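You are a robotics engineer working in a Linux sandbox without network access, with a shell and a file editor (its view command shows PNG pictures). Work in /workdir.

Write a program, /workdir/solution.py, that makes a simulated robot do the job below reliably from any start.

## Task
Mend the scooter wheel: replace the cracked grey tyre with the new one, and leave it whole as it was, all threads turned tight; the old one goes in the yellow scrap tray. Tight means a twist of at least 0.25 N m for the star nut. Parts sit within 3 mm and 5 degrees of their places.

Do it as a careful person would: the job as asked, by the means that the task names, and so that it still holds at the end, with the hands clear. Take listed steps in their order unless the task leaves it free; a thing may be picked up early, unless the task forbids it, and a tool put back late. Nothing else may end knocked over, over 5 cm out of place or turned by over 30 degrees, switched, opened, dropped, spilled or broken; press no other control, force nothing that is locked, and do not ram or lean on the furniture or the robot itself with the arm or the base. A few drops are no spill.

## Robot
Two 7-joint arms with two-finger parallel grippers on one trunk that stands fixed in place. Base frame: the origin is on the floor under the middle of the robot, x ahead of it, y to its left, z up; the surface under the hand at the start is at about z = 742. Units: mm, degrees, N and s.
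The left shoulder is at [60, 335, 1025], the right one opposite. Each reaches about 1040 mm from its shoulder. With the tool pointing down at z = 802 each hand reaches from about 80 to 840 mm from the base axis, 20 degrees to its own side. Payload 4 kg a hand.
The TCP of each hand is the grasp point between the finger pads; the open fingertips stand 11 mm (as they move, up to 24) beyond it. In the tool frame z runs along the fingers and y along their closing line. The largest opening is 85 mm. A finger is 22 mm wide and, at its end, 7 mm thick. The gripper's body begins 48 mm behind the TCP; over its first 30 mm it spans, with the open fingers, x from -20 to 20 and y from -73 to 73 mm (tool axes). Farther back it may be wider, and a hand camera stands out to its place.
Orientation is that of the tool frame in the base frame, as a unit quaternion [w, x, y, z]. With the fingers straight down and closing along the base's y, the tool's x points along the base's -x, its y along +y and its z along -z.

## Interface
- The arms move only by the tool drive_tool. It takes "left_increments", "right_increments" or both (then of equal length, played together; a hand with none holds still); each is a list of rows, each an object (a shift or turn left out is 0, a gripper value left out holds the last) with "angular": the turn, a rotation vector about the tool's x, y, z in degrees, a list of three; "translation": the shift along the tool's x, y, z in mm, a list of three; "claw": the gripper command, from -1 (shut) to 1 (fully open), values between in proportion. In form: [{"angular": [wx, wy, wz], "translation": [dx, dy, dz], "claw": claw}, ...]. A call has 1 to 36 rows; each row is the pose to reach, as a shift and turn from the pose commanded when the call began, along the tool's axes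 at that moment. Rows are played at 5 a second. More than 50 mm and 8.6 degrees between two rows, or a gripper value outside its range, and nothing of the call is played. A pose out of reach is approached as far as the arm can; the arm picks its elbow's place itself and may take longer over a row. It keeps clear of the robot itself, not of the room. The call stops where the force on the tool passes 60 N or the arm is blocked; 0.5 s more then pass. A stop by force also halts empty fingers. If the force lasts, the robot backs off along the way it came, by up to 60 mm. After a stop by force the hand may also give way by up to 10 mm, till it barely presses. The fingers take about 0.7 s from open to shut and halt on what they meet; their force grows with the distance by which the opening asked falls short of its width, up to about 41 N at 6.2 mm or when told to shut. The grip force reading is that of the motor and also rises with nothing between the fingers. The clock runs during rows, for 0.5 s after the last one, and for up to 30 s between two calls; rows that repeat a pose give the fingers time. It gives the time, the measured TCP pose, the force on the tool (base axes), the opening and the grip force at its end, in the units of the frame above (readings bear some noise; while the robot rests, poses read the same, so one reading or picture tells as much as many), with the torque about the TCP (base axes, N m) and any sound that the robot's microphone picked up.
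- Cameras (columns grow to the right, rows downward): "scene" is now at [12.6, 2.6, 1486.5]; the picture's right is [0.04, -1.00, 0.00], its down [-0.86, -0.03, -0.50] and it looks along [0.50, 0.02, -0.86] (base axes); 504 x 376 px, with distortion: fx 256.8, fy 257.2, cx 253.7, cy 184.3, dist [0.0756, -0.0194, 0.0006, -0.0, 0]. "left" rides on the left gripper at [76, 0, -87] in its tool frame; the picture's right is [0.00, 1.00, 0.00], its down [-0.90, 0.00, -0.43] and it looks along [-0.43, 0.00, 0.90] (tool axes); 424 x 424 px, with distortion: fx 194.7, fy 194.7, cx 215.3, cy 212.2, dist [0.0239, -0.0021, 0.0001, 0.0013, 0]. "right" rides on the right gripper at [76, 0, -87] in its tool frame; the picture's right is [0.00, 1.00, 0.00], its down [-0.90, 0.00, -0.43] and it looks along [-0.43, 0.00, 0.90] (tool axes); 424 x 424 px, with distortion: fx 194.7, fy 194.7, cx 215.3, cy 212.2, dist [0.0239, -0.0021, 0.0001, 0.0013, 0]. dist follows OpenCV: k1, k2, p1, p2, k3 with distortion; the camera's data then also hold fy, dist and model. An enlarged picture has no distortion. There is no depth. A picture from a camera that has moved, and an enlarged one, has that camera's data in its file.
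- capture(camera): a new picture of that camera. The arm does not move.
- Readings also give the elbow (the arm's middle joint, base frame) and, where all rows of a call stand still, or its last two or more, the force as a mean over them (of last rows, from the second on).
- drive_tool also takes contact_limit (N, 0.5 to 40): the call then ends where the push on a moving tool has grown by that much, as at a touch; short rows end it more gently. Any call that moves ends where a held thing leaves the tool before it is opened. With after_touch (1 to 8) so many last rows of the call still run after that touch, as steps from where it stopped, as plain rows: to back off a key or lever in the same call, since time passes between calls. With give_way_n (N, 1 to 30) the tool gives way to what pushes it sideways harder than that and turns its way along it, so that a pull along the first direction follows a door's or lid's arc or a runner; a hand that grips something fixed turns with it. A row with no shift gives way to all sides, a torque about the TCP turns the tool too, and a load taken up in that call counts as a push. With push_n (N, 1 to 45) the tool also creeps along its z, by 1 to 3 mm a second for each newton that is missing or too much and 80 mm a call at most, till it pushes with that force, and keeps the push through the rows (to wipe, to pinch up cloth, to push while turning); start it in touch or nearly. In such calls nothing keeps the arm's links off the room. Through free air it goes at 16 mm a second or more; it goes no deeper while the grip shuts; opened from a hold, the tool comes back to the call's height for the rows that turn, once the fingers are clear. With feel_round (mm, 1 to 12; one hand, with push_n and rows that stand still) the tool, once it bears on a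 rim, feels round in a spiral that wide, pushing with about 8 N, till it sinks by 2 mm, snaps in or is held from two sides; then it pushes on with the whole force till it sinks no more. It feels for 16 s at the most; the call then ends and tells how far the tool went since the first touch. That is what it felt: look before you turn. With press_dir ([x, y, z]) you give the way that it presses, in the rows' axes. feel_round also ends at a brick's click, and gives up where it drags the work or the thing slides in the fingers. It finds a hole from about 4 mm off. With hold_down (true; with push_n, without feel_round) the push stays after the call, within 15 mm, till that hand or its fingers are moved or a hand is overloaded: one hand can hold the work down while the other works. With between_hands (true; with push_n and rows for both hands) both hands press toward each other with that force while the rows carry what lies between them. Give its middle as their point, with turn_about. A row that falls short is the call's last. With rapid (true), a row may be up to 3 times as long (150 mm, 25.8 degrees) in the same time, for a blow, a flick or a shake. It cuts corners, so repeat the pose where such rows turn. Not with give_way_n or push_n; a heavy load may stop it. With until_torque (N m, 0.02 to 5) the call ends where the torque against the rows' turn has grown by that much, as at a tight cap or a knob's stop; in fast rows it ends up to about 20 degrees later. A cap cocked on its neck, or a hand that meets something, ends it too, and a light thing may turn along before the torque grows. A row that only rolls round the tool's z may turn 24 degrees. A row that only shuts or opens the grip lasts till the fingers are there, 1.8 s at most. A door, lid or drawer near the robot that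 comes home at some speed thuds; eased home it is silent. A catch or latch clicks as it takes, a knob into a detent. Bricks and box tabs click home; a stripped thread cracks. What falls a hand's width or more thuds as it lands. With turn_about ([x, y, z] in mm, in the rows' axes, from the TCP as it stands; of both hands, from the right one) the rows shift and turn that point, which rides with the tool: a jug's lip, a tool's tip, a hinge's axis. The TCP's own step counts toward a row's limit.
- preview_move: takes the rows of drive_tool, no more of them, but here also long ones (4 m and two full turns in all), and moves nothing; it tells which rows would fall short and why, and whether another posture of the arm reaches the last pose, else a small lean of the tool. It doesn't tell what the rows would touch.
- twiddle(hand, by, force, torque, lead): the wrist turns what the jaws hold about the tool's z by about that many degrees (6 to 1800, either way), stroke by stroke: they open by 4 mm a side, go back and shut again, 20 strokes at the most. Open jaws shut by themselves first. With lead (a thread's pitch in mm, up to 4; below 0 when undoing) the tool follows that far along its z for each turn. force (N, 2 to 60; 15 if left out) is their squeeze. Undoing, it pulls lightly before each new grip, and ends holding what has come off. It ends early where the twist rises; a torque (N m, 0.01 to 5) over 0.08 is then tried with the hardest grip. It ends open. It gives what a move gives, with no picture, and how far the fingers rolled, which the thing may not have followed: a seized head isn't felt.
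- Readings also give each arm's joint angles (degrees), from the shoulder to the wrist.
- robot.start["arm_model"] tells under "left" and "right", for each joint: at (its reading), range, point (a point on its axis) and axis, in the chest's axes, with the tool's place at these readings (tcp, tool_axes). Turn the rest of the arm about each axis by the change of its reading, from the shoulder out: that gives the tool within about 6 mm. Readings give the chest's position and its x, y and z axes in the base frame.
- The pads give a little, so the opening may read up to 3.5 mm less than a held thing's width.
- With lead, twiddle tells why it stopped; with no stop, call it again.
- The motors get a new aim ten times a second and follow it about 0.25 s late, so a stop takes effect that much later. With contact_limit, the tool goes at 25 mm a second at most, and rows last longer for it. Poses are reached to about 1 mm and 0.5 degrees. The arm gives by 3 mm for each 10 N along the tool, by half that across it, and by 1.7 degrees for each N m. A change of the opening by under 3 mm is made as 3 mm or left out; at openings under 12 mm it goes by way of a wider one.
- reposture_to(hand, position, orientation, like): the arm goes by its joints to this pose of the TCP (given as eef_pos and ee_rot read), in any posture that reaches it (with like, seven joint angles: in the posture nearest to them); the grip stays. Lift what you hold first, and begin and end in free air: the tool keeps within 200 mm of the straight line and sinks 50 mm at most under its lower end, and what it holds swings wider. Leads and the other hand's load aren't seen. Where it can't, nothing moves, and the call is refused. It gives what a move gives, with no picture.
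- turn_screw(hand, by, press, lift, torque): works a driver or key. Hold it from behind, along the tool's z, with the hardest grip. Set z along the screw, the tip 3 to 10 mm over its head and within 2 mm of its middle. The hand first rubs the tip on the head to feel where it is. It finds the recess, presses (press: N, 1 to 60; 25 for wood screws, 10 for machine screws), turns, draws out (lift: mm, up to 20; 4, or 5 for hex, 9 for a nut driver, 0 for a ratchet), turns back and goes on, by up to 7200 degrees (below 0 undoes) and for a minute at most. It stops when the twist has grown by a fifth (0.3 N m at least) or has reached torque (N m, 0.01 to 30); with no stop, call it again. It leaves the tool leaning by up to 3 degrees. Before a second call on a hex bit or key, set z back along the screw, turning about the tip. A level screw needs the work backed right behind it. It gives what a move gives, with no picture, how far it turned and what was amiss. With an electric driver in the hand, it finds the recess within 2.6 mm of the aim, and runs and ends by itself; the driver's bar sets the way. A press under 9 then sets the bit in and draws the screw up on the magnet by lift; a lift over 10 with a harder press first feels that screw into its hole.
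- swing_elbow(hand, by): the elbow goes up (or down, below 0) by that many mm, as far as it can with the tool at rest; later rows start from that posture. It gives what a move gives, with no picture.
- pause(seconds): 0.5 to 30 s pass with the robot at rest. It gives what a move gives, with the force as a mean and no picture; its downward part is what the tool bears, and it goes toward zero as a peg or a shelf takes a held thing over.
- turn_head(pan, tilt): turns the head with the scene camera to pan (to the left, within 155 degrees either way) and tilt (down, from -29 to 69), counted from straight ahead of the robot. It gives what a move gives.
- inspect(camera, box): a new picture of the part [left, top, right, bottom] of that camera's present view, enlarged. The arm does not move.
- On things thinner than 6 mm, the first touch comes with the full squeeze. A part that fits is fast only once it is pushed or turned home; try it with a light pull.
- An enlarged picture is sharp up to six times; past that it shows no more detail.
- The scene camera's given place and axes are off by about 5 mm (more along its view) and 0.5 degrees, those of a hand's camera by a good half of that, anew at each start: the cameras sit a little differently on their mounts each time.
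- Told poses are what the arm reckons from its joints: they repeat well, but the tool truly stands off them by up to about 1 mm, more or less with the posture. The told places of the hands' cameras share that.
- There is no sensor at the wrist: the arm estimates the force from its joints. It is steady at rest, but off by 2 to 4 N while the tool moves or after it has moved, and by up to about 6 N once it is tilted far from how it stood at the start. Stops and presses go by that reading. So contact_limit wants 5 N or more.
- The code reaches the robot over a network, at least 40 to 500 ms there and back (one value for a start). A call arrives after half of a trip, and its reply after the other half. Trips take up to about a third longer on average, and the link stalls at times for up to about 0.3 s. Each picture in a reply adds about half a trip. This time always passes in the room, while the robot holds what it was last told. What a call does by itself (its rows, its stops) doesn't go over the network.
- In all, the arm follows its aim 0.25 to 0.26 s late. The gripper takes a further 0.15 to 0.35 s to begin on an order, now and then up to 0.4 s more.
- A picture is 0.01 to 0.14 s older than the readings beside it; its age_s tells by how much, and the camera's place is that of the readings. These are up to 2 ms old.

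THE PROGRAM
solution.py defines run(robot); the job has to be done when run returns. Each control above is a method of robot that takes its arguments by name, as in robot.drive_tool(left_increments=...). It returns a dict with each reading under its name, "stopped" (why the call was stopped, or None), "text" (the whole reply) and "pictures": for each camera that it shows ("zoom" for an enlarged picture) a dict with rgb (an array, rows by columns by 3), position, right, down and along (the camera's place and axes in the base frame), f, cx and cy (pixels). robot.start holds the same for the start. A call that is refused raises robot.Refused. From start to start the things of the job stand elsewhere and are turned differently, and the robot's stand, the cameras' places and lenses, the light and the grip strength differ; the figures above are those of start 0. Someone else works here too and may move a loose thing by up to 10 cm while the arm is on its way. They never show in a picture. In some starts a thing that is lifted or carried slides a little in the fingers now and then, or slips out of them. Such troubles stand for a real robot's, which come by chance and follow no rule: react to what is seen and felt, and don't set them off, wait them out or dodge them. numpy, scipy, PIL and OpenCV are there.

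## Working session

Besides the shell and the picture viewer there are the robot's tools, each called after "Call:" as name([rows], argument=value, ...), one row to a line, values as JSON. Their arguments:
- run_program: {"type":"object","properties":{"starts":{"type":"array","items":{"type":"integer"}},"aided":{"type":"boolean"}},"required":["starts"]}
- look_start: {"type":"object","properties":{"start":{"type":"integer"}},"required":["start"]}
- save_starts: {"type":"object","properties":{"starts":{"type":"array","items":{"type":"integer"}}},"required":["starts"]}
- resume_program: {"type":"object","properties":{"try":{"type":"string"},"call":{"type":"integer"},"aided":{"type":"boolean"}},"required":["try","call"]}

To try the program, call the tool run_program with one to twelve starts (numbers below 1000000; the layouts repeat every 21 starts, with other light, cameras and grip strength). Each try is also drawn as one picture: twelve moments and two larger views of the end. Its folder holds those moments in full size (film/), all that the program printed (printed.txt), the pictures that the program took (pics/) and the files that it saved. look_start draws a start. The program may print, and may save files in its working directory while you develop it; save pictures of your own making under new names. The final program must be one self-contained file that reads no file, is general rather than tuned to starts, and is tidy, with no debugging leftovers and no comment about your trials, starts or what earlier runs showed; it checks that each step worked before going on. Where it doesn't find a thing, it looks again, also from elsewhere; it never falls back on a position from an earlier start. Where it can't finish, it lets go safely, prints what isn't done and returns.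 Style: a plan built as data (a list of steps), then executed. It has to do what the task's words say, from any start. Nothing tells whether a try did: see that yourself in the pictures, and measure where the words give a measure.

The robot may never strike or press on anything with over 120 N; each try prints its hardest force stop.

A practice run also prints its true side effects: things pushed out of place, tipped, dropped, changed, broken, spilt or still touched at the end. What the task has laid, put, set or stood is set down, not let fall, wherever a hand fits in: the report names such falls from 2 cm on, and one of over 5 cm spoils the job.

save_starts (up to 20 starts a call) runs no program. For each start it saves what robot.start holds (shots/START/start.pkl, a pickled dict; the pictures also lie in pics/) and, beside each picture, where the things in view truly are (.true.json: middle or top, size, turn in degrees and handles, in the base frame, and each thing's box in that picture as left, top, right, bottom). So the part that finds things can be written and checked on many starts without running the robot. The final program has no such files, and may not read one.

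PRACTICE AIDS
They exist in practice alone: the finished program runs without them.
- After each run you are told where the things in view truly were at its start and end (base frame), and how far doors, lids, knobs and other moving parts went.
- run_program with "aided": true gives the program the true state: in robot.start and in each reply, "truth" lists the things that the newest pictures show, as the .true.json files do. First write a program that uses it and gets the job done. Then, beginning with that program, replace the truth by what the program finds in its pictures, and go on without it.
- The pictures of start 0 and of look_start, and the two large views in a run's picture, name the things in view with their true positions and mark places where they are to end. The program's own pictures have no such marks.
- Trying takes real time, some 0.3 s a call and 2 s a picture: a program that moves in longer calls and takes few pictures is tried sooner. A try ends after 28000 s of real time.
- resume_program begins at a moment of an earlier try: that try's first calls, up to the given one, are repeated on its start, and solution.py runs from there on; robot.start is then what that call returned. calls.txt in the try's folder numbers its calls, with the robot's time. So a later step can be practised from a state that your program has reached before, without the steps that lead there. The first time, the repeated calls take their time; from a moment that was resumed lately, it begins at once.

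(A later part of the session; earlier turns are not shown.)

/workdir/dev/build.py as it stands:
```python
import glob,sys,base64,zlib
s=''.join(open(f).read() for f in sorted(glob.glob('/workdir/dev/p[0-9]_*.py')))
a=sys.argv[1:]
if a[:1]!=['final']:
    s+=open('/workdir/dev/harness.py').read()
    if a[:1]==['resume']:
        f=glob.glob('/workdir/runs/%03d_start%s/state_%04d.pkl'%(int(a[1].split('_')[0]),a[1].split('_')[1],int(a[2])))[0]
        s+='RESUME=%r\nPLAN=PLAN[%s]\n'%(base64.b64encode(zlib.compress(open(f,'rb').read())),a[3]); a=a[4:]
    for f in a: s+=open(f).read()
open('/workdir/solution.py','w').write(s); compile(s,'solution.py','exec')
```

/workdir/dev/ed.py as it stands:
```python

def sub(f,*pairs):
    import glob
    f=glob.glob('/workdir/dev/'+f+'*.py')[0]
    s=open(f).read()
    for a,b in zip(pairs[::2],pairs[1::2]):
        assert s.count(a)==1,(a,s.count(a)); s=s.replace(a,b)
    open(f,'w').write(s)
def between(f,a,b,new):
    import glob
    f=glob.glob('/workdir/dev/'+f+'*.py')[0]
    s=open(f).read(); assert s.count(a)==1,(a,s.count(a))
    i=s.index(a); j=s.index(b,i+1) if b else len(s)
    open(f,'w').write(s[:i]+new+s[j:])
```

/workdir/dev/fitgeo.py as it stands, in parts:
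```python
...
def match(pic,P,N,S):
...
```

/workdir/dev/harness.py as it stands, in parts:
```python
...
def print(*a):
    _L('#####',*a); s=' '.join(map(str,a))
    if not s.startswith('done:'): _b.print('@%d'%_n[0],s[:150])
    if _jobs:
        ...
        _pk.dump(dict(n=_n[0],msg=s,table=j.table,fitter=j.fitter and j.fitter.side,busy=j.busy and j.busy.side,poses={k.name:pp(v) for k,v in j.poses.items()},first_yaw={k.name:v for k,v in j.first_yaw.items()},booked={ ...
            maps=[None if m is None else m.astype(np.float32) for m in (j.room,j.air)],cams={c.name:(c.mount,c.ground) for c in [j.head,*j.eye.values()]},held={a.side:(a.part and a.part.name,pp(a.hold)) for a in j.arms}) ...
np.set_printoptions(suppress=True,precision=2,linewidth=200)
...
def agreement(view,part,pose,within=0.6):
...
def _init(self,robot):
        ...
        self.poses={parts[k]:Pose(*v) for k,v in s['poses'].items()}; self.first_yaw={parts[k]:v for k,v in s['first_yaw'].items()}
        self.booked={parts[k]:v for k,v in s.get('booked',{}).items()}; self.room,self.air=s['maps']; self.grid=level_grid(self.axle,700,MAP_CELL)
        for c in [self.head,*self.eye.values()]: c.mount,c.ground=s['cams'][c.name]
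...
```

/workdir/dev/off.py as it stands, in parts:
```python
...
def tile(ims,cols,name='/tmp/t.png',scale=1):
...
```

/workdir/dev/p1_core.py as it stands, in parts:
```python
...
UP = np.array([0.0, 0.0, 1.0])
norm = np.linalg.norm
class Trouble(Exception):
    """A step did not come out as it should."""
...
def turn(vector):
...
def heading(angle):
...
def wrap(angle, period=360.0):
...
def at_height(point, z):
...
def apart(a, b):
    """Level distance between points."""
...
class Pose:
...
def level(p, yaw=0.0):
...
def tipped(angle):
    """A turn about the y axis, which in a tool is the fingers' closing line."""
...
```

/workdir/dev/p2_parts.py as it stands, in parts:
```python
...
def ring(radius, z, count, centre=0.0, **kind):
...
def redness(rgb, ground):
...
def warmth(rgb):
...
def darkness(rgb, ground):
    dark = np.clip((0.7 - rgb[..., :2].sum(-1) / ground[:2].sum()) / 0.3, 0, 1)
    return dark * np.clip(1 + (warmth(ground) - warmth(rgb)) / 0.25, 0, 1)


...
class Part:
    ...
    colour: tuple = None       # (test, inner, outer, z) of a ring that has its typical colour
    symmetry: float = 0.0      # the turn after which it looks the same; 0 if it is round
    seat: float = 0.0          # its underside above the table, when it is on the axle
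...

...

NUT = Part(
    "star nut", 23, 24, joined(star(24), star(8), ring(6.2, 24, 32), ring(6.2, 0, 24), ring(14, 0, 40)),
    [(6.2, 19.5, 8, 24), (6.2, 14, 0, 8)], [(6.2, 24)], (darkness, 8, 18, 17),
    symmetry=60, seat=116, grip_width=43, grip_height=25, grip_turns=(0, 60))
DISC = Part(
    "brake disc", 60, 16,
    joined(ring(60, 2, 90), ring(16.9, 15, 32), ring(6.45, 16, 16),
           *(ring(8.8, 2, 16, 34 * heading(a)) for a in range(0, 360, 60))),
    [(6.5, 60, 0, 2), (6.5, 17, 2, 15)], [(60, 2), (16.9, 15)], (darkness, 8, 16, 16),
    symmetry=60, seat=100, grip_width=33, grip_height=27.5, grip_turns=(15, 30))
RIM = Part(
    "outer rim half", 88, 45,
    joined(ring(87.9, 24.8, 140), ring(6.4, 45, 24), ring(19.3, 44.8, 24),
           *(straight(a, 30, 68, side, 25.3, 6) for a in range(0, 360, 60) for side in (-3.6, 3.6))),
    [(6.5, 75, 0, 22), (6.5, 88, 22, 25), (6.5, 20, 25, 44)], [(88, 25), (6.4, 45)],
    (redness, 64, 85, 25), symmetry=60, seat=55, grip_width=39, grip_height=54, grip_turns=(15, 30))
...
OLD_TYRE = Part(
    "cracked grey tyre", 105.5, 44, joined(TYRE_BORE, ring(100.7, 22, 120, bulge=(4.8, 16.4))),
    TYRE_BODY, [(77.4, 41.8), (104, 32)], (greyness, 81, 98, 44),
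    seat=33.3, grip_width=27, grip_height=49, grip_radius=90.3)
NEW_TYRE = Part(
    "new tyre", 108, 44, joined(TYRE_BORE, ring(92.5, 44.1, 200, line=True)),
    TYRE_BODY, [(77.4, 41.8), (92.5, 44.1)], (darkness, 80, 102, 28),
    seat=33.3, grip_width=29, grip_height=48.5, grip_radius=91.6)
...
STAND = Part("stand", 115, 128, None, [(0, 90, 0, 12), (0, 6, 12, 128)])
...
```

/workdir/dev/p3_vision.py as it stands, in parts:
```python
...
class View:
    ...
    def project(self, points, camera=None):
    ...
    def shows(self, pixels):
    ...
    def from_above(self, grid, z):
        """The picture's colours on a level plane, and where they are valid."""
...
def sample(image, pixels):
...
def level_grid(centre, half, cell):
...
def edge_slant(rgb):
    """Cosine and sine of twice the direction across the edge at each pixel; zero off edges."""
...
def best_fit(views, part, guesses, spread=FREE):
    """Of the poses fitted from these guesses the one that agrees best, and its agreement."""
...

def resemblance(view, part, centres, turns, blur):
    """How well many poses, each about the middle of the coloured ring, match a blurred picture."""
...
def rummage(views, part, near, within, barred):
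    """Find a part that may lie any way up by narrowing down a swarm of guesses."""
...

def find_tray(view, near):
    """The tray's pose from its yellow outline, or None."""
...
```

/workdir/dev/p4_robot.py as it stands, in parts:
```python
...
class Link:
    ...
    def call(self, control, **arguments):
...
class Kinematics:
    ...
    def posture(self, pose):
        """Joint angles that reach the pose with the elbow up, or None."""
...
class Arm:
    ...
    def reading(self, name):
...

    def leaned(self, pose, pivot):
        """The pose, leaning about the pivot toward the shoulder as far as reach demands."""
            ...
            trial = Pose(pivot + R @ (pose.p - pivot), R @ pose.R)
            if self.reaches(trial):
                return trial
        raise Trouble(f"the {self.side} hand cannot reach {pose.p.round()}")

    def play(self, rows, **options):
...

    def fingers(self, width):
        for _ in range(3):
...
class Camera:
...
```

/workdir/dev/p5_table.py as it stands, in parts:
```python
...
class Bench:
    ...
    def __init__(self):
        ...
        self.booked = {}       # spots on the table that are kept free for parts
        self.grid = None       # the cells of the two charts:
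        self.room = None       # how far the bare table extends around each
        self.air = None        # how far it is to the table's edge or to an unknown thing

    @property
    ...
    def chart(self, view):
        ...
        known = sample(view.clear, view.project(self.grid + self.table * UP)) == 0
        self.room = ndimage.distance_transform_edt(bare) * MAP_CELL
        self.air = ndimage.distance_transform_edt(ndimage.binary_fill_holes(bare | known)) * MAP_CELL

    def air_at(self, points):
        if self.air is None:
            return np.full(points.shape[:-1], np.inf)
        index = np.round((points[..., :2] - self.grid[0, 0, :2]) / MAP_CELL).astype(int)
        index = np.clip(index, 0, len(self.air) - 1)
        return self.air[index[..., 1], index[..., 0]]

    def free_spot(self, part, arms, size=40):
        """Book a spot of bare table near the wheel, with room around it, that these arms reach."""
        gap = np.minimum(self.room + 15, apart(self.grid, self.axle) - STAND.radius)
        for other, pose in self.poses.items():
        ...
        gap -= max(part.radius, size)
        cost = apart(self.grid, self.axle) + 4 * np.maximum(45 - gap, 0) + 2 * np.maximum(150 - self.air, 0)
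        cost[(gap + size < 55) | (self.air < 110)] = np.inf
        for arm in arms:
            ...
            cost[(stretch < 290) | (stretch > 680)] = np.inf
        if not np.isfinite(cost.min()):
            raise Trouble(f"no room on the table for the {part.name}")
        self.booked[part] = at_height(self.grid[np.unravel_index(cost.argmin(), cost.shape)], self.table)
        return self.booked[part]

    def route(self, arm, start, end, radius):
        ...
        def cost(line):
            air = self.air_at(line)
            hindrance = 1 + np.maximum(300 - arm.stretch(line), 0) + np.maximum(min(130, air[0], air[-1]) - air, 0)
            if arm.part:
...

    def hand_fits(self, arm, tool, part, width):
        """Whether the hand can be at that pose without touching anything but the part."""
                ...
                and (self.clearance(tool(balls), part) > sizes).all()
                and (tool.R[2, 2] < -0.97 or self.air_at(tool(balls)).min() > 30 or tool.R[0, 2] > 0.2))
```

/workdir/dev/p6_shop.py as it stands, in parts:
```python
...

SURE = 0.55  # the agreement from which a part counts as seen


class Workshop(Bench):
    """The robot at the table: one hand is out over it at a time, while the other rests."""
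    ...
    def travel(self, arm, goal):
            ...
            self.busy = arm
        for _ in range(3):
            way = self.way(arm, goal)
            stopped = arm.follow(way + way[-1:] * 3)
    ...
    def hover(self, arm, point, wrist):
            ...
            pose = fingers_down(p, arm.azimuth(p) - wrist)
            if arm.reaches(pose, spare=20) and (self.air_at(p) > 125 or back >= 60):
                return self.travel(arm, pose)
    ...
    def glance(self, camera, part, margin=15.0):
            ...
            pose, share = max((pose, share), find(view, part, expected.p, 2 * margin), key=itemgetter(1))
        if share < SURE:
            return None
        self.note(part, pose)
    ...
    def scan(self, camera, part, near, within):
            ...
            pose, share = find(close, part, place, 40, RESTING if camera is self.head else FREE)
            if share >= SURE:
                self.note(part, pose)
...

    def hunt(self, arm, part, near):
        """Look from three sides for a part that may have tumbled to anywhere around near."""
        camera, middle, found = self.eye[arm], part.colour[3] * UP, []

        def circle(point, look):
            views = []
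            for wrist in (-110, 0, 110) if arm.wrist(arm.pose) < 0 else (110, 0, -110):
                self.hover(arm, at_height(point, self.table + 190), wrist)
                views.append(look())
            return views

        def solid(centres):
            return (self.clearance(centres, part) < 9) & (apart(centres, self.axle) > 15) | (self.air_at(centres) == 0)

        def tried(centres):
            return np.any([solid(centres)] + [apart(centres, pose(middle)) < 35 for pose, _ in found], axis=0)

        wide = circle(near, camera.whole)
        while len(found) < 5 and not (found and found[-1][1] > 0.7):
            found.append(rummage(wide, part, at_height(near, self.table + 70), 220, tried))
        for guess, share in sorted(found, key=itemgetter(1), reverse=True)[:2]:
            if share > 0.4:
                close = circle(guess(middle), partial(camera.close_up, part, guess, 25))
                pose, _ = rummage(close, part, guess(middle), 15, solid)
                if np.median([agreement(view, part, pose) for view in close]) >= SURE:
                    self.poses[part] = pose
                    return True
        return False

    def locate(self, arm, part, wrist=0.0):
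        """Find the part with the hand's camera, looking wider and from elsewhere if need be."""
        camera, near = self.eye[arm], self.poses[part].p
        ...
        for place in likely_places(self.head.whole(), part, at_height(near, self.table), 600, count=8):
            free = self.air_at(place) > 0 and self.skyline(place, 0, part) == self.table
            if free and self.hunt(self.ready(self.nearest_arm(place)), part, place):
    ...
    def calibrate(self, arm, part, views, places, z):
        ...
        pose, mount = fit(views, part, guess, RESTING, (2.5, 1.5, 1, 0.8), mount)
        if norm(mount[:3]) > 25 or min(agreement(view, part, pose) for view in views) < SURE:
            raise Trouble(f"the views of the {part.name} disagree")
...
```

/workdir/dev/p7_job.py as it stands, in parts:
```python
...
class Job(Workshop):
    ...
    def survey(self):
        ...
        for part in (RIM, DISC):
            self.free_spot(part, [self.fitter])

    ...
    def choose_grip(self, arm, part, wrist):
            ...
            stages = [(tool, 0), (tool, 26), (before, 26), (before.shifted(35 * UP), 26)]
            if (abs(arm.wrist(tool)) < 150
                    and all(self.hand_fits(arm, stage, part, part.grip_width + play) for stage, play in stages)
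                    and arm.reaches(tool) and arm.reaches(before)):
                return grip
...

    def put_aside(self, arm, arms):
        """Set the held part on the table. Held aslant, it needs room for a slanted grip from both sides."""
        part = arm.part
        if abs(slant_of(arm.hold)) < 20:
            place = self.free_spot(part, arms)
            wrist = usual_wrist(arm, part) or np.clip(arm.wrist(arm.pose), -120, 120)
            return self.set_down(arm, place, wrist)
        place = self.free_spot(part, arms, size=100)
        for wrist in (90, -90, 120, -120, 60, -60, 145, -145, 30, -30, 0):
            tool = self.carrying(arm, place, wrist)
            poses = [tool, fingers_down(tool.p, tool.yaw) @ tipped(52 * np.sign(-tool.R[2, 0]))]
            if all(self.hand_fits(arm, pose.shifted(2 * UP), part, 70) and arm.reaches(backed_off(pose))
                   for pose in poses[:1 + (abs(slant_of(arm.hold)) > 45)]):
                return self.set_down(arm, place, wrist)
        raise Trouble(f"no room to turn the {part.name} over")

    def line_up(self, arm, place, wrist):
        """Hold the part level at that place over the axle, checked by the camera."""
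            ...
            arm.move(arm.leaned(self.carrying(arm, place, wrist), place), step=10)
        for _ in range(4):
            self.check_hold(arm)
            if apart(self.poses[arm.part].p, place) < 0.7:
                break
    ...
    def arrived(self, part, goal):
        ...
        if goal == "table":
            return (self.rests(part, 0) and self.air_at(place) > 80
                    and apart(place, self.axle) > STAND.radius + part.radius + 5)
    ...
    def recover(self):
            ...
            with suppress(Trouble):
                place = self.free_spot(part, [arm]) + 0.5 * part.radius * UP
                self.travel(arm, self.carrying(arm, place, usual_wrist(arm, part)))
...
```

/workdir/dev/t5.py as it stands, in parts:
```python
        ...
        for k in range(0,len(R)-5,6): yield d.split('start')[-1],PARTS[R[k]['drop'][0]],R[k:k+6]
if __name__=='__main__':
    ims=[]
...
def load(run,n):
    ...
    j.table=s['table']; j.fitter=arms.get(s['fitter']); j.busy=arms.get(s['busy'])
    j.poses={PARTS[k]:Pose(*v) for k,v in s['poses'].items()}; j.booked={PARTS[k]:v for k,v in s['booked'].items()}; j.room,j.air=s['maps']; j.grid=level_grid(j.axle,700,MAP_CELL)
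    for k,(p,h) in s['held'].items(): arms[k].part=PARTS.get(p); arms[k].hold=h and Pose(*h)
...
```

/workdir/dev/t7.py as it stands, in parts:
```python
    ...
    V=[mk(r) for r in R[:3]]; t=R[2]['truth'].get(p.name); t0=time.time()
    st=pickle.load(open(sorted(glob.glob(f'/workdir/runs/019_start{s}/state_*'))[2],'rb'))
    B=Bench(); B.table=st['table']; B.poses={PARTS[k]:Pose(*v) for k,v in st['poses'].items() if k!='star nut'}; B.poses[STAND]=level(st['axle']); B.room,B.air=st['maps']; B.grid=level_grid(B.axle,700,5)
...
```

View /tmp/t.png

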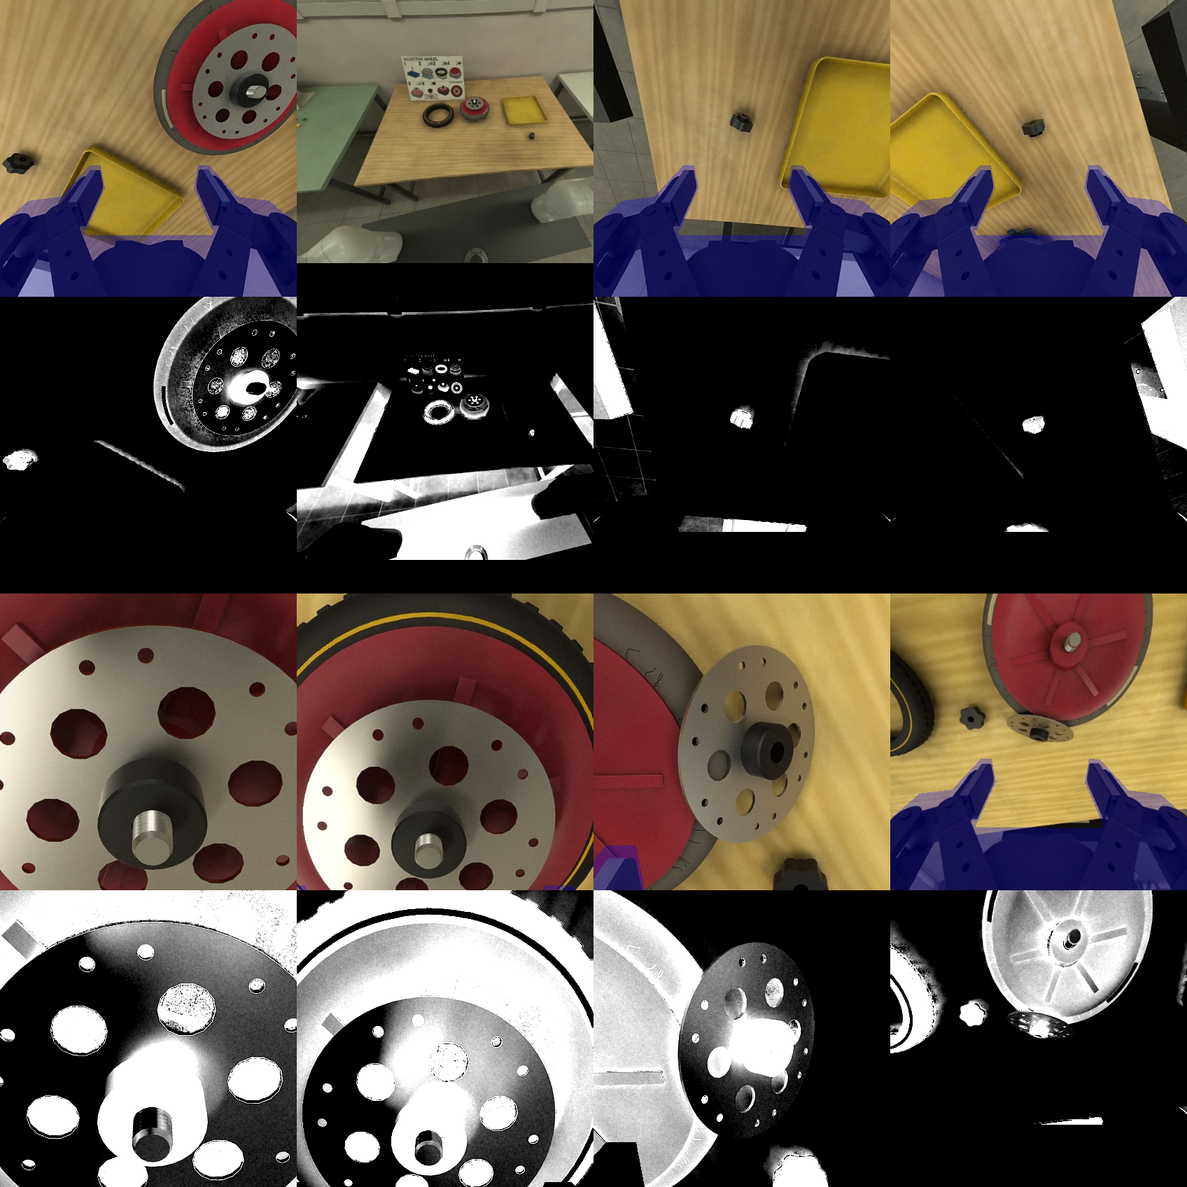

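```bash
cd /workdir/dev && python - <<'E'
from ed import *
sub('p2','''    return dark * np.clip(1 + (warmth(ground) - warmth(rgb)) / 0.25, 0, 1)
''','''    return dark * np.clip(1 + (warmth(ground) - warmth(rgb)) / 0.25, 0, 1) * (1 - redness(rgb, ground))
''')
E
cat > t13.py <<'E'
from t5 import *
from multiprocessing import Pool
cv2.setNumThreads(1)
def cases():
    out=[]
    for s,p,R in drops():
        st=pickle.load(open(sorted(glob.glob(f'/workdir/runs/019_start{s}/state_*'))[2],'rb'))
        B=Bench(); B.table=st['table']; order=[NUT,DISC,RIM,OLD_TYRE,NEW_TYRE]; B.poses={PARTS[k]:Pose(*v) for k,v in st['poses'].items() if PARTS[k] not in order[:order.index(p)]}; B.poses[STAND]=level(st['axle']); B.room,B.air=st['maps']; B.grid=level_grid(B.axle,700,5)
        t=R[2]['truth'].get(p.name)
        if t: out.append(('19_'+s,p,B,R[:3],R[0]['drop'][1],t))
    for d in sorted(glob.glob('/workdir/runs/*/views.pkl')):
        run=d.split('/')[-2]
        if run<'021': continue
        A=pickle.load(open(d,'rb')); k=0
        while k<len(A)-2:
            if all('circle/whole' in r['who'] for r in A[k:k+3]) and A[k]['fits']:
                p=PARTS[A[k]['fits'][0][0]]; ts=[r['truth'][p.name] for r in A[k:k+9] if p.name in r['truth']]
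                name='%d_%s'%(int(run[:3]),run.split('start')[1]); near=np.mean([r['tool'][0] for r in A[k:k+3]],0)
                if ts and apart(ts[0]['centre'],near)<220:
                    B=load(name,A[k]['n']); out.append((name+'@%d'%A[k]['n'],p,B,A[k:k+3],at_height(near,B.table),ts[0]))
                k+=3
            else: k+=1
    return out
C=cases()
def one(i):
    name,p,B,R,near,t=C[i]; V=[mk(r) for r in R]; t0=time.time()
    found=[]; middle=p.colour[3]*UP
    def solid(c): return (B.clearance(c, p) < 9) & (apart(c, B.axle) > 15) | (B.air_at(c) == 0)
    def tried(c): return np.any([solid(c)] + [apart(c, pose(middle)) < 35 for pose, _ in found], axis=0)
    while len(found) < 5 and not (found and found[-1][1] > 0.7): found.append(rummage(V,p,near+70*UP,220,tried))
    return '%s %s t%d %s %.0fs'%(name,p.name[:5],t['tilt'],' '.join('(%.2f %d %d)'%(sh,norm(P(p.height/2*UP)-t['centre']),P.tilt) for P,sh in found),time.time()-t0)
if __name__=='__main__':
    with Pool(4) as P: print('\n'.join(P.map(one,range(len(C)))))
E
nproc; OMP_NUM_THREADS=1 python t13.py
python - <<'E'
import re,glob,collections,numpy as np
S=collections.defaultdict(dict)
for f in glob.glob('/workdir/runs/02[01]*/log.txt')+glob.glob('/workdir/runs/01[78]*/log.txt'):
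    for l in open(f):
        m=re.match(r'\s+(\d+) (\S+) (.*?) \[.*share (\S+) ERR \[(.*?)\]',l)
        if m and 'glance' in m[2]:
            k=(f,m[1]); S[m[3]][k]=max(S[m[3]].get(k,0),float(m[4]))
for p,d in S.items(): print(p,len(d),np.sort(list(d.values()))[:14])
E
```

```text
2
19_10 star  t180 (0.37 145 163) (0.64 126 126) (0.46 128 118) (0.49 262 126) (0.53 159 51) 23s
19_10 brake t0 (0.93 2 1) 6s
19_10 outer t32 (0.77 2 31) 5s
19_21 star  t180 (0.44 210 108) (0.77 9 5) 9s
19_21 brake t51 (0.86 1 51) 5s
19_21 outer t34 (0.82 0 33) 4s
19_8 star  t180 (0.41 432 29) (0.45 406 102) (0.54 405 123) (0.42 362 86) (0.52 424 134) 23s
19_8 brake t47 (0.31 8 14) (0.64 149 58) (0.61 148 64) (0.58 175 58) (0.44 157 67) 28s
19_8 outer t35 (0.84 0 34) 4s
19_9 star  t0 (0.50 969 116) (0.45 939 108) (0.45 938 65) (0.33 892 154) (0.44 944 63) 25s
19_9 brake t76 (0.57 184 60) (0.54 146 58) (0.52 199 62) (0.52 140 59) (0.34 15 84) 27s
19_9 outer t33 (0.82 1 32) 5s
19_9 crack t9 (0.92 0 9) 6s
19_9 new t t21 (0.84 0 21) 6s
22_22@73 star  t90 (0.42 2 169) (0.50 126 67) (0.37 120 66) (0.44 107 114) (0.45 149 66) 26s
22_22@91 star  t90 (0.40 9 29) (0.52 102 61) (0.46 116 67) (0.39 180 47) (0.36 143 111) 27s
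22_22@109 star  t90 (0.43 17 20) (0.47 127 77) (0.41 134 68) (0.54 188 50) (0.47 102 69) 26s
22_22@147 star  t90 (0.41 10 161) (0.44 124 78) (0.34 124 114) (0.48 102 69) (0.57 207 124) 27s
22_22@169 star  t90 (0.43 7 25) (0.57 130 68) (0.46 116 66) (0.48 102 63) (0.45 148 116) 27s
22_22@187 star  t90 (0.46 7 165) (0.52 125 117) (0.45 100 62) (0.48 199 52) (0.47 103 117) 28s
22_22@207 star  t90 (0.42 5 151) (0.48 129 71) (0.42 107 67) (0.43 196 130) (0.39 124 67) 26s
22_22@229 star  t90 (0.41 4 22) (0.50 125 66) (0.42 136 63) (0.34 111 66) (0.47 101 67) 27s
22_24@56 star  t90 (0.43 3 78) (0.42 40 9) (0.50 232 96) (0.49 249 123) (0.59 261 124) 25s
22_24@144 outer t33 (0.75 1 32) 3s
22_24@215 crack t25 (0.87 0 25) 5s
22_24@259 crack t26 (0.86 1 25) 5s
22_24@336 new t t25 (0.80 1 25) 7s
22_32@87 brake t51 (0.83 1 51) 7s
22_32@139 outer t39 (0.69 1 38) (0.21 48 52) (0.23 52 71) (0.19 43 55) (0.33 73 71) 19s
22_32@203 crack t26 (0.82 0 25) 3s
22_32@259 new t t26 (0.75 1 25) 7s
22_32@312 outer t32 (0.81 1 31) 5s
star nut 264 [0.37 0.51 0.83 0.84 0.85 0.85 0.85 0.85 0.86 0.87 0.87 0.87 0.87 0.88]
brake disc 317 [0.   0.   0.   0.   0.   0.06 0.14 0.15 0.15 0.16 0.17 0.27 0.65 0.67]
new tyre 129 [0.12 0.82 0.83 0.83 0.84 0.84 0.84 0.85 0.86 0.86 0.87 0.87 0.87 0.87]
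outer rim half 187 [0.29 0.64 0.68 0.7  0.72 0.73 0.73 0.76 0.76 0.78 0.79 0.79 0.81 0.81]
cracked grey tyre 118 [0.67 0.7  0.71 0.71 0.71 0.72 0.72 0.73 0.73 0.73 0.74 0.74 0.74 0.75]
```

```bash
cd /workdir/dev && python - <<'E'
from ed import *
between('p3','def resemblance(view','def find_tray','''def tint(view, part, centres, turns, sigma=0.7):
    """How strongly the part's colour shows, and not around it, for poses about its coloured ring."""
    test, inner, outer, _ = part.colour
    coloured = cv2.GaussianBlur(test(view.rgb, view.ground).astype(np.float32), (0, 0), sigma)
    facing = turns.transpose(0, 2, 1) if outer > 2 * part.height else view.camera.R.T
    patch, halo = (view.project(centres[:, None] + ring(r, 0, 12).points @ facing)
                   for r in ((inner + outer) / 2, 1.2 * outer + 12))
    return ((sample(coloured, patch) - 0.7 * sample(coloured, halo)) * view.shows(patch)).mean(1)


def resemblance(view, part, centres, turns, blur):
    """How well many poses, each about the middle of the coloured ring, match a blurred picture."""
    sigma = max(blur * view.focal[0] / norm(centres.mean(0) - view.camera.p), 0.7)
    stride = len(part.edges.points) // 60
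    points, normals = part.edges.points[::stride] - part.colour[3] * UP, part.edges.normals[::stride]
    spots, onward = (view.project(centres[:, None] + p @ turns.transpose(0, 2, 1))
                     for p in (points, points + np.cross(UP, normals)))
    x, y = np.moveaxis(onward - spots, -1, 0)
    slant = sample(cv2.GaussianBlur(edge_slant(view.rgb) * view.clear[..., None], (0, 0), sigma), spots)
    edges = (slant[..., 0] * (y * y - x * x) - slant[..., 1] * 2 * x * y) / (x * x + y * y + 1e-6)
    edges = (np.tanh(edges * np.hypot(1, 0.6 * sigma)) * view.shows(spots)).mean(1)
    return tint(view, part, centres, turns, sigma) + 2 * edges


def rummage(views, part, near, within, barred):
    """Find a part that may lie any way up by narrowing down a swarm of guesses.

    Gives its pose and its agreement, which is marked down if the colour is missing.
    """
    random, count = np.random.default_rng(0), 4000
    _, _, outer, z = part.colour
    centres = near + random.uniform(-1, 1, (count, 3)) * [within, within, min(within, 60)]
    turns = Rotation.from_quat(random.normal(size=(count, 4))).as_matrix()
    for blur in np.geomspace(min(10, within / 2), 1, 12):
        score = np.mean([resemblance(view, part, centres, turns, 0.7 * blur) for view in views], axis=0)
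        score -= barred(centres) | (turns[:, 2, 2] < (-1 if part is NUT else -0.1))
        parents = np.argsort(-score)[(count / 8 * random.random(count) ** 2).astype(int)]
        centres = centres[parents] + random.normal(0, 0.7 * blur, (count, 3))
        turns = turn(random.normal(0, min(35 * blur / outer, 2 * blur), (count, 3))) @ turns[parents]
    guesses = [Pose(centre, R) @ Pose(-z * UP) for centre, R in zip(centres[:8], turns)]
    pose, share = best_fit(views, part, guesses)
    colour = np.median([tint(view, part, pose([z * UP]), pose.R[None]) for view in views])
    return pose, share * np.clip(colour / 0.35, 0, 1)


''')
s=open('t13.py').read()
s=s.replace("found.append(rummage(V,p,near+70*UP,220,tried))","""
        f=rummage(V,p,near+70*UP,220,tried)
        if f[1]<0.7: f=max(f,rummage(V,p,f[0](middle),8,solid),key=itemgetter(1))
        found.append(f)""").replace("len(found) < 5","len(found) < 3").replace("Pool(4)","Pool(2)")
s=s.replace("C=cases()","C=[c for c in cases() if apart(c[4],c[5]['centre'])<220 and (len(sys.argv)<2 or c[1].name[0] in sys.argv[1])]")
open('t13.py','w').write(s)
E
OMP_NUM_THREADS=1 python t13.py sb
```

```text
19_10 star  t180 (0.65 126 126) (0.51 119 130) (0.39 148 150) 20s
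19_10 brake t0 (0.93 2 1) 3s
19_21 star  t180 (0.77 9 5) 3s
19_21 brake t51 (0.05 150 72) (0.86 1 51) 11s
19_8 brake t47 (0.80 2 47) 4s
19_9 brake t76 (0.22 175 58) (0.23 161 59) (0.09 187 64) 20s
22_22@73 star  t90 (0.43 2 169) (0.12 121 113) (0.00 115 66) 18s
22_22@91 star  t90 (0.39 7 10) (0.38 179 47) (0.00 102 61) 17s
22_22@109 star  t90 (0.44 16 19) (0.05 127 74) (0.00 131 70) 18s
22_22@147 star  t90 (0.42 4 160) (0.13 128 109) (0.00 120 69) 19s
22_22@169 star  t90 (0.43 16 15) (0.14 128 68) (0.01 111 66) 17s
22_22@187 star  t90 (0.46 8 165) (0.17 128 113) (0.48 197 51) 18s
22_22@207 star  t90 (0.44 5 18) (0.07 126 107) (0.00 130 75) 18s
22_22@229 star  t90 (0.40 9 159) (0.08 126 67) (0.00 118 66) 17s
22_24@56 star  t90 (0.50 208 106) (0.70 0 90) 11s
22_32@87 brake t51 (0.82 1 51) 3s
```

```bash
cd /workdir/dev && python - <<'E'
from ed import *
sub('p2','''    symmetry: float = 0.0 ''','''    sure: float = 0.55         # the agreement with a picture from which it counts as seen
    symmetry: float = 0.0 ''','''    symmetry=60, seat=116''','''    sure=0.73, symmetry=60, seat=116''')
sub('p3','''    pose, share = best_fit(views, part, guesses)
    colour = np.median([tint(view, part, pose([z * UP]), pose.R[None]) for view in views])
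    return pose, share * np.clip(colour / 0.35, 0, 1)
''','''    pose, _ = best_fit(views, part, guesses)
    colour = np.median([tint(view, part, pose([z * UP]), pose.R[None]) for view in views])
    return pose, np.median([agreement(view, part, pose) for view in views]) * np.clip(colour / 0.25, 0, 1)
''')
sub('p4','''            if self.reaches(trial):
                return trial
        raise Trouble(f"the {self.side} hand cannot reach {pose.p.round()}")
''','''            if self.reaches(trial):
                return trial
        return pose
''','''    def leaned(self, pose, pivot):''','''    def at_ease(self, pose):
        """Whether it reaches the pose with the last joint well inside its range."""
        joints = self.model.posture(pose)
        return joints is not None and abs(wrap(joints[6])) < 152 and self.reaches(pose)

    def leaned(self, pose, pivot):''',
'''    def fingers(self, width):''','''    def raise_elbow(self):
        """The elbow sags sideways over many moves, which takes joints toward their ends."""
        if abs(self.reading("joint angles")[2]) > 50:
            with suppress(Trouble):
                self.link.call("swing_elbow", hand=self.side, by=200)

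    def fingers(self, width):''')
sub('p5','''        self.grid = None       # the cells of the two charts:
        self.room = None       # how far the bare table extends around each
        self.air = None        # how far it is to the table's edge or to an unknown thing
''','''        self.grid = None       # the cells of the charts, which tell how far it is from each:
        self.room = None       # to anything but bare table,
        self.margin = None     # to the table's edge or to an unknown thing,
        self.air = None        # and to an unknown thing
''','''        self.room = ndimage.distance_transform_edt(bare) * MAP_CELL
        self.air = ndimage.distance_transform_edt(ndimage.binary_fill_holes(bare | known)) * MAP_CELL

    def air_at(self, points):
        if self.air is None:
            return np.full(points.shape[:-1], np.inf)
        index = np.round((points[..., :2] - self.grid[0, 0, :2]) / MAP_CELL).astype(int)
        index = np.clip(index, 0, len(self.air) - 1)
        return self.air[index[..., 1], index[..., 0]]

    def free_spot(self, part, arms, size=40):
        """Book a spot of bare table near the wheel, with room around it, that these arms reach."""
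''','''        top = ndimage.binary_fill_holes(bare | known)
        hull = top.astype(np.uint8)
        cv2.fillConvexPoly(hull, cv2.convexHull(cv2.findNonZero(hull)), 1)
        unknown = ndimage.binary_opening(hull > top, iterations=4)
        self.room, self.margin, self.air = (
            ndimage.distance_transform_edt(free) * MAP_CELL for free in (bare, top, ~unknown))

    def look_up(self, chart, points):
        if chart is None:
            return np.full(points.shape[:-1], np.inf)
        index = np.round((points[..., :2] - self.grid[0, 0, :2]) / MAP_CELL).astype(int)
        index = np.clip(index, 0, len(chart) - 1)
        return chart[index[..., 1], index[..., 0]]

    def free_spots(self, part, arms, size=40):
        """Book one after another the spots of bare table that these arms reach, the best first."""
''','''2 * np.maximum(150 - self.air, 0)
        cost[(gap + size < 55) | (self.air < 110)] = np.inf''','''2 * np.maximum(150 - self.margin, 0)
        cost[(gap + size < 55) | (self.margin < 110)] = np.inf''',
'''        if not np.isfinite(cost.min()):
            raise Trouble(f"no room on the table for the {part.name}")
        self.booked[part] = at_height(self.grid[np.unravel_index(cost.argmin(), cost.shape)], self.table)
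        return self.booked[part]
''','''        while np.isfinite(cost.min()):
            self.booked[part] = at_height(self.grid[np.unravel_index(cost.argmin(), cost.shape)], self.table)
            yield self.booked[part]
            cost[apart(self.grid, self.booked[part]) < 50] = np.inf
        raise Trouble(f"no room on the table for the {part.name}")
''','''            air = self.air_at(line)
''','''            air = self.look_up(self.margin if arm.part else self.air, line)
''','''                and (tool.R[2, 2] < -0.97 or self.air_at(tool(balls)).min() > 30 or tool.R[0, 2] > 0.2))''',
'''                and (self.look_up(self.air, tool(balls)) > sizes - 10).all())''')
sub('p6','''SURE = 0.55  # the agreement from which a part counts as seen


''','','''        if share < SURE:
            return None''','''        if share < part.sure:
            return None''','if share >= SURE:','if share >= part.sure:','for view in views) < SURE','for view in views) < part.sure',
'''        for _ in range(3):
            way = self.way(arm, goal)''','''        for _ in range(4):
            arm.raise_elbow()
            way = self.way(arm, goal)''',
'''(self.air_at(p) > 125 or back >= 60)''','''self.look_up(self.air, p) > 115''',
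'''self.air_at(place) > 0''','''self.look_up(self.margin, place) > 0''')
between('p6','    def hunt(self','    def locate(self','''    def hunt(self, arm, part, near):
        """Look from three sides for a part that may have tumbled to anywhere around near."""
        camera, middle, found = self.eye[arm], part.colour[3] * UP, []

        def circle(point, look):
            views = []
            for wrist in (-130, 0, 130) if arm.wrist(arm.pose) < 0 else (130, 0, -130):
                self.hover(arm, point + 50 * heading(arm.azimuth(point) - wrist), wrist)
                views.append(look())
            return views

        def solid(centres):
            inside = (self.clearance(centres, part) < 9) & (apart(centres, self.axle) > 15 * (part is not NUT))
            return inside | (self.look_up(self.margin, centres) == 0)

        def tried(centres):
            return np.any([solid(centres)] + [apart(centres, pose(middle)) < 35 for pose, _ in found], axis=0)

        wide = circle(at_height(near, self.table + 190), camera.whole)
        while len(found) < 5 and not (found and found[-1][1] > 0.7):
            found.append(rummage(wide, part, at_height(near, self.table + 70), 220, tried))
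        for guess, share in sorted(found, key=itemgetter(1), reverse=True)[:3]:
            if share > 0.25:
                close = circle(guess(middle) + (70 + part.radius) * UP, partial(camera.close_up, part, guess, 25))
                pose, share = rummage(close, part, guess(middle), 18, solid)
                if share >= part.sure:
                    self.poses[part] = pose
                    return True
        return False

''')
sub('p7','self.free_spot(part, [self.fitter])','next(self.free_spots(part, [self.fitter]))',
'self.free_spot(part, [arm]) +','next(self.free_spots(part, [arm])) +',
'self.air_at(place) > 80','self.look_up(self.margin, place) > 80',
'''            if (abs(arm.wrist(tool)) < 150
                    and all(self.hand_fits(arm, stage, part, part.grip_width + play) for stage, play in stages)
                    and arm.reaches(tool) and arm.reaches(before)):''','''            if (all(self.hand_fits(stage, part, part.grip_width + play) for stage, play in stages)
                    and arm.at_ease(tool) and arm.at_ease(before)):''')
sub('p5','def hand_fits(self, arm, tool','def hand_fits(self, tool')
between('p7','    def put_aside(self','    def line_up','''    def put_aside(self, arm, arms):
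        """Set the held part on the table, upright or else on its side with room to right it."""
        part, slant = arm.part, abs(slant_of(arm.hold))
        if slant < 20:
            wrist = usual_wrist(arm, part) or np.clip(arm.wrist(arm.pose), -120, 120)
            return self.set_down(arm, next(self.free_spots(part, arms)), wrist)
        for place in self.free_spots(part, arms, size=100):
            for wrist in (90, -90, 105, -105, 60, -60, 0):
                tool = self.carrying(arm, place + 2 * UP, wrist)
                poses = [tool] if slant < 45 else [tool, tool @ tipped(90 * np.sign(-tool.R[2, 0]))]
                if all(self.hand_fits(pose, part, 70) and arm.at_ease(pose) and arm.at_ease(backed_off(pose))
                       for pose in poses):
                    return self.set_down(arm, place, wrist)

''')
s=open('harness.py').read()
s=s.replace("(j.room,j.air)","(j.room,j.margin,j.air)").replace("self.room,self.air=s","self.room,self.margin,self.air=s")
open('harness.py','w').write(s)
s=open('t5.py').read()
s=s.replace("j.room,j.air=s['maps'];","j.room,j.margin,j.air=(s['maps']+s['maps'][-1:])[:3];")
open('t5.py','w').write(s)
s=open('t13.py').read()
s=s.replace("B.room,B.air=st","B.room,B.margin=st").replace("B.air_at(c)","B.look_up(B.margin,c)")
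open('t13.py','w').write(s)
E
cat > t14.py <<'E'
from t5 import *
ims=[]
for d in sorted(glob.glob('/workdir/runs/02[0-2]*/views.pkl')):
    run=d.split('/')[-2]; name='%d_%s'%(int(run[:3]),run.split('start')[1])
    j=load(name,27); A=[r for r in pickle.load(open(d,'rb')) if r['cam']=='scene' and r['n']<27 and 'whole' in r['who']]
    V=mk(A[-1]); Camera.learn_ground(V,V,at_height(0.85*j.axle,j.table)); rgb,_=V.from_above(j.grid,j.table); j.chart(V)
    rgb[j.air==0]=rgb[j.air==0]*0.5+[120,0,0]; rgb[abs(j.air-115)<3]=255
    ims.append(rgb.astype(np.uint8).transpose(1,0,2)[::-1,::-1])
tile(ims,4)
E
python t14.py
```

```text
(no output)
```

View /tmp/t.png

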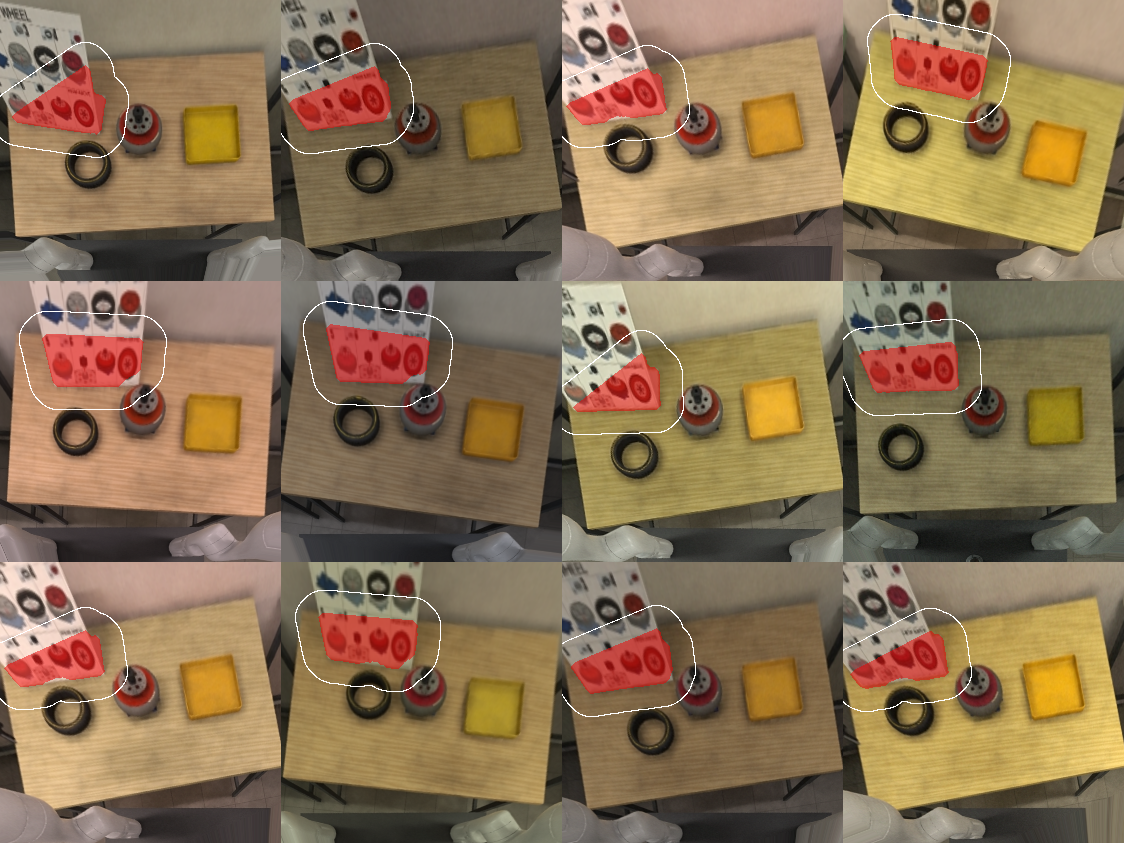

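```bash
cd /workdir/dev && cat > x4.py <<'E'

def _fumble(self,part):
    arm=self.fitter
    if part in _armed:
        _armed.clear()
        self.locate(arm,part); self.take(arm,part,0)
        _dropped.update({(part.name,False)})
        if not _rng: _rng.append(np.random.default_rng(int(self.axle[0]*1000)))
        if _rng[0].random()<0.5: _dropped.clear()
        self.travel(arm,self.carrying(arm,self.axle+136*UP,0))
        _dropped.clear()
        self.put_aside(arm,[arm])
    self.shift(part,'table'); _b.print('OK',_n[0])
_armed=[]
def _arm(self,part): _armed.append(part)
_dropped.update({(p.name,False) for p in (NUT,DISC,RIM)})
E
echo "PLAN=PLAN[:4]+[Step('a',_arm,(NUT,)),Step('x',_fumble,(NUT,))]*4" > x4n.py
echo "PLAN=PLAN[:5]+[Step('a',_arm,(DISC,)),Step('x',_fumble,(DISC,))]*5" > x4d.py
sed -i "s/s\[:150\])/s[:110])/" harness.py
python build.py x3.py x4.py x4n.py
```

```text
(no output)
```

Call:
run_program(starts=[11,22,24,35], aided=true)

```text
start 11: the program ran to its end; ended at 1271 s after 412 calls; force stops 0; side effects: none; picture: runs/023_start11/film.png
truly, at the start (base frame, mm): new tyre middle [624.0, 635.0, 759.0], turned -101.0 degrees; outer rim half middle [689.0, 290.0, 815.0], turned -79.0 degrees; brake disc middle [689.0, 290.0, 846.0], turned -79.0 degrees; star nut middle [689.0, 290.0, 866.0], turned -79.0 degrees; cracked grey tyre middle [689.0, 290.0, 792.0], turned -79.0 degrees; yellow scrap tray top [744.0, -56.0, 742.0], turned 101.0 degrees
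truly, at the end (base frame, mm): new tyre middle [624.0, 635.0, 759.0], turned -101.0 degrees; outer rim half middle [689.0, 290.0, 815.0], turned -79.0 degrees; brake disc middle [689.0, 290.0, 846.0], turned -79.0 degrees; star nut middle [584.0, 515.0, 758.0], turned 5.0 degrees; cracked grey tyre middle [689.0, 290.0, 793.0], turned -79.0 degrees; yellow scrap tray top [744.0, -56.0, 742.0], turned 101.0 degrees
@62 trouble (x): DROP star nut at 152: left the tool
OK 130
@144 trouble (x): DROP star nut at 69: left the tool
@211 trouble (x): the star nut is not to be found
@277 trouble (x): the star nut is not to be found
@342 trouble (x): the star nut is not to be found
@408 trouble (x): the star nut is not to be found
@412 not done: x; a; x; a; x

start 22: the program ran to its end; ended at 1097 s after 322 calls; force stops 0; side effects: none; picture: runs/023_start22/film.png
truly, at the start (base frame, mm): new tyre middle [727.0, 113.0, 768.0], turned -109.0 degrees; outer rim half middle [710.0, -143.0, 823.0], turned -96.0 degrees; brake disc middle [710.0, -143.0, 854.0], turned -96.0 degrees; star nut middle [710.0, -143.0, 874.0], turned -96.0 degrees; cracked grey tyre middle [710.0, -143.0, 801.0], turned -96.0 degrees; yellow scrap tray top [662.0, -490.0, 750.0], turned 84.0 degrees; yellow scrap tray middle [662.0, -490.0, 761.0], turned -96.0 degrees
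truly, at the end (base frame, mm): new tyre middle [727.0, 113.0, 768.0], turned -109.0 degrees; outer rim half middle [710.0, -143.0, 823.0], turned -96.0 degrees; brake disc middle [710.0, -143.0, 854.0], turned -96.0 degrees; star nut middle [656.0, -259.0, 767.0], turned 56.0 degrees; cracked grey tyre middle [710.0, -143.0, 801.0], turned -96.0 degrees; yellow scrap tray top [662.0, -490.0, 750.0], turned 84.0 degrees
@60 trouble (x): DROP star nut at 68: left the tool
@125 trouble (x): the star nut is not to be found
@189 trouble (x): the star nut is not to be found
@253 trouble (x): the star nut is not to be found
@318 trouble (x): the star nut is not to be found
@322 not done: x; a; x; a; x; a; x

start 24: the program ran to its end; ended at 450 s after 134 calls; force stops 0; side effects: none; picture: runs/023_start24/film.png
truly, at the start (base frame, mm): new tyre middle [552.0, 428.0, 762.0], turned -150.0 degrees; outer rim half middle [717.0, 186.0, 818.0], turned -81.0 degrees; brake disc middle [717.0, 186.0, 849.0], turned -81.0 degrees; star nut middle [717.0, 186.0, 869.0], turned -81.0 degrees; cracked grey tyre middle [717.0, 186.0, 795.0], turned -81.0 degrees; yellow scrap tray top [761.0, -162.0, 745.0], turned 99.0 degrees
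truly, at the end (base frame, mm): new tyre middle [552.0, 428.0, 762.0], turned -150.0 degrees; outer rim half middle [717.0, 186.0, 818.0], turned -81.0 degrees; brake disc middle [718.0, 186.0, 849.0], turned -81.0 degrees; star nut middle [403.0, 159.0, 761.0], turned -116.0 degrees; cracked grey tyre middle [717.0, 186.0, 796.0], turned -81.0 degrees; yellow scrap tray top [761.0, -162.0, 745.0], turned 99.0 degrees
@62 trouble (x): DROP star nut at 128: left the tool
  @69 star nut r190 z22 tilt 179/180
@79 trouble (x): drive_tool was refused: row 28 steps farther than a row can; nothing moved
  @86 star nut r306 z19 tilt 89/90
@95 trouble (x): no room on the table for the star nut
  @102 star nut r306 z19 tilt 89/90
@111 trouble (x): no room on the table for the star nut
  @118 star nut r306 z19 tilt 89/90
@127 trouble (x): no room on the table for the star nut
@133 not done: x; a; x; a; x; a; x

start 35: the program ran to its end; ended at 639 s after 197 calls; force stops 0; side effects: none; picture: runs/023_start35/film.png
truly, at the start (base frame, mm): new tyre middle [747.0, 159.0, 754.0], turned -61.0 degrees; outer rim half middle [711.0, -225.0, 810.0], turned -103.0 degrees; brake disc middle [711.0, -225.0, 840.0], turned -103.0 degrees; star nut middle [711.0, -225.0, 860.0], turned -103.0 degrees; cracked grey tyre middle [711.0, -225.0, 787.0], turned -103.0 degrees; yellow scrap tray top [625.0, -564.0, 736.0], turned 77.0 degrees
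truly, at the end (base frame, mm): new tyre middle [747.0, 159.0, 754.0], turned -61.0 degrees; outer rim half middle [712.0, -224.0, 810.0], turned -103.0 degrees; brake disc middle [712.0, -224.0, 840.0], turned -103.0 degrees; star nut middle [617.0, -381.0, 753.0], turned 161.0 degrees; cracked grey tyre middle [712.0, -224.0, 787.0], turned -103.0 degrees; yellow scrap tray top [623.0, -533.0, 736.0], turned 71.0 degrees
@60 trouble (x): DROP star nut at 128: left the tool
OK 67
@80 trouble (x): DROP star nut at 148: left the tool
OK 87
@101 trouble (x): DROP star nut at 50: left the tool
  @126 star nut r192 z20 tilt 89/90
MOVED star nut 131 132 [ 7. 21.  0.]
MOVED yellow scrap tray 131 132 [-2. 31.  0.]
@133 trouble (x): the star nut has moved
  @155 star nut r171 z20 tilt 89/90
@159 trouble (x): the star nut has moved
  @164 star nut r170 z24 tilt 86/90
@167 trouble (x): the star nut has moved
  @188 star nut r171 z20 tilt 89/90
@192 trouble (x): the star nut has moved
@197 not done: x; a; x
```

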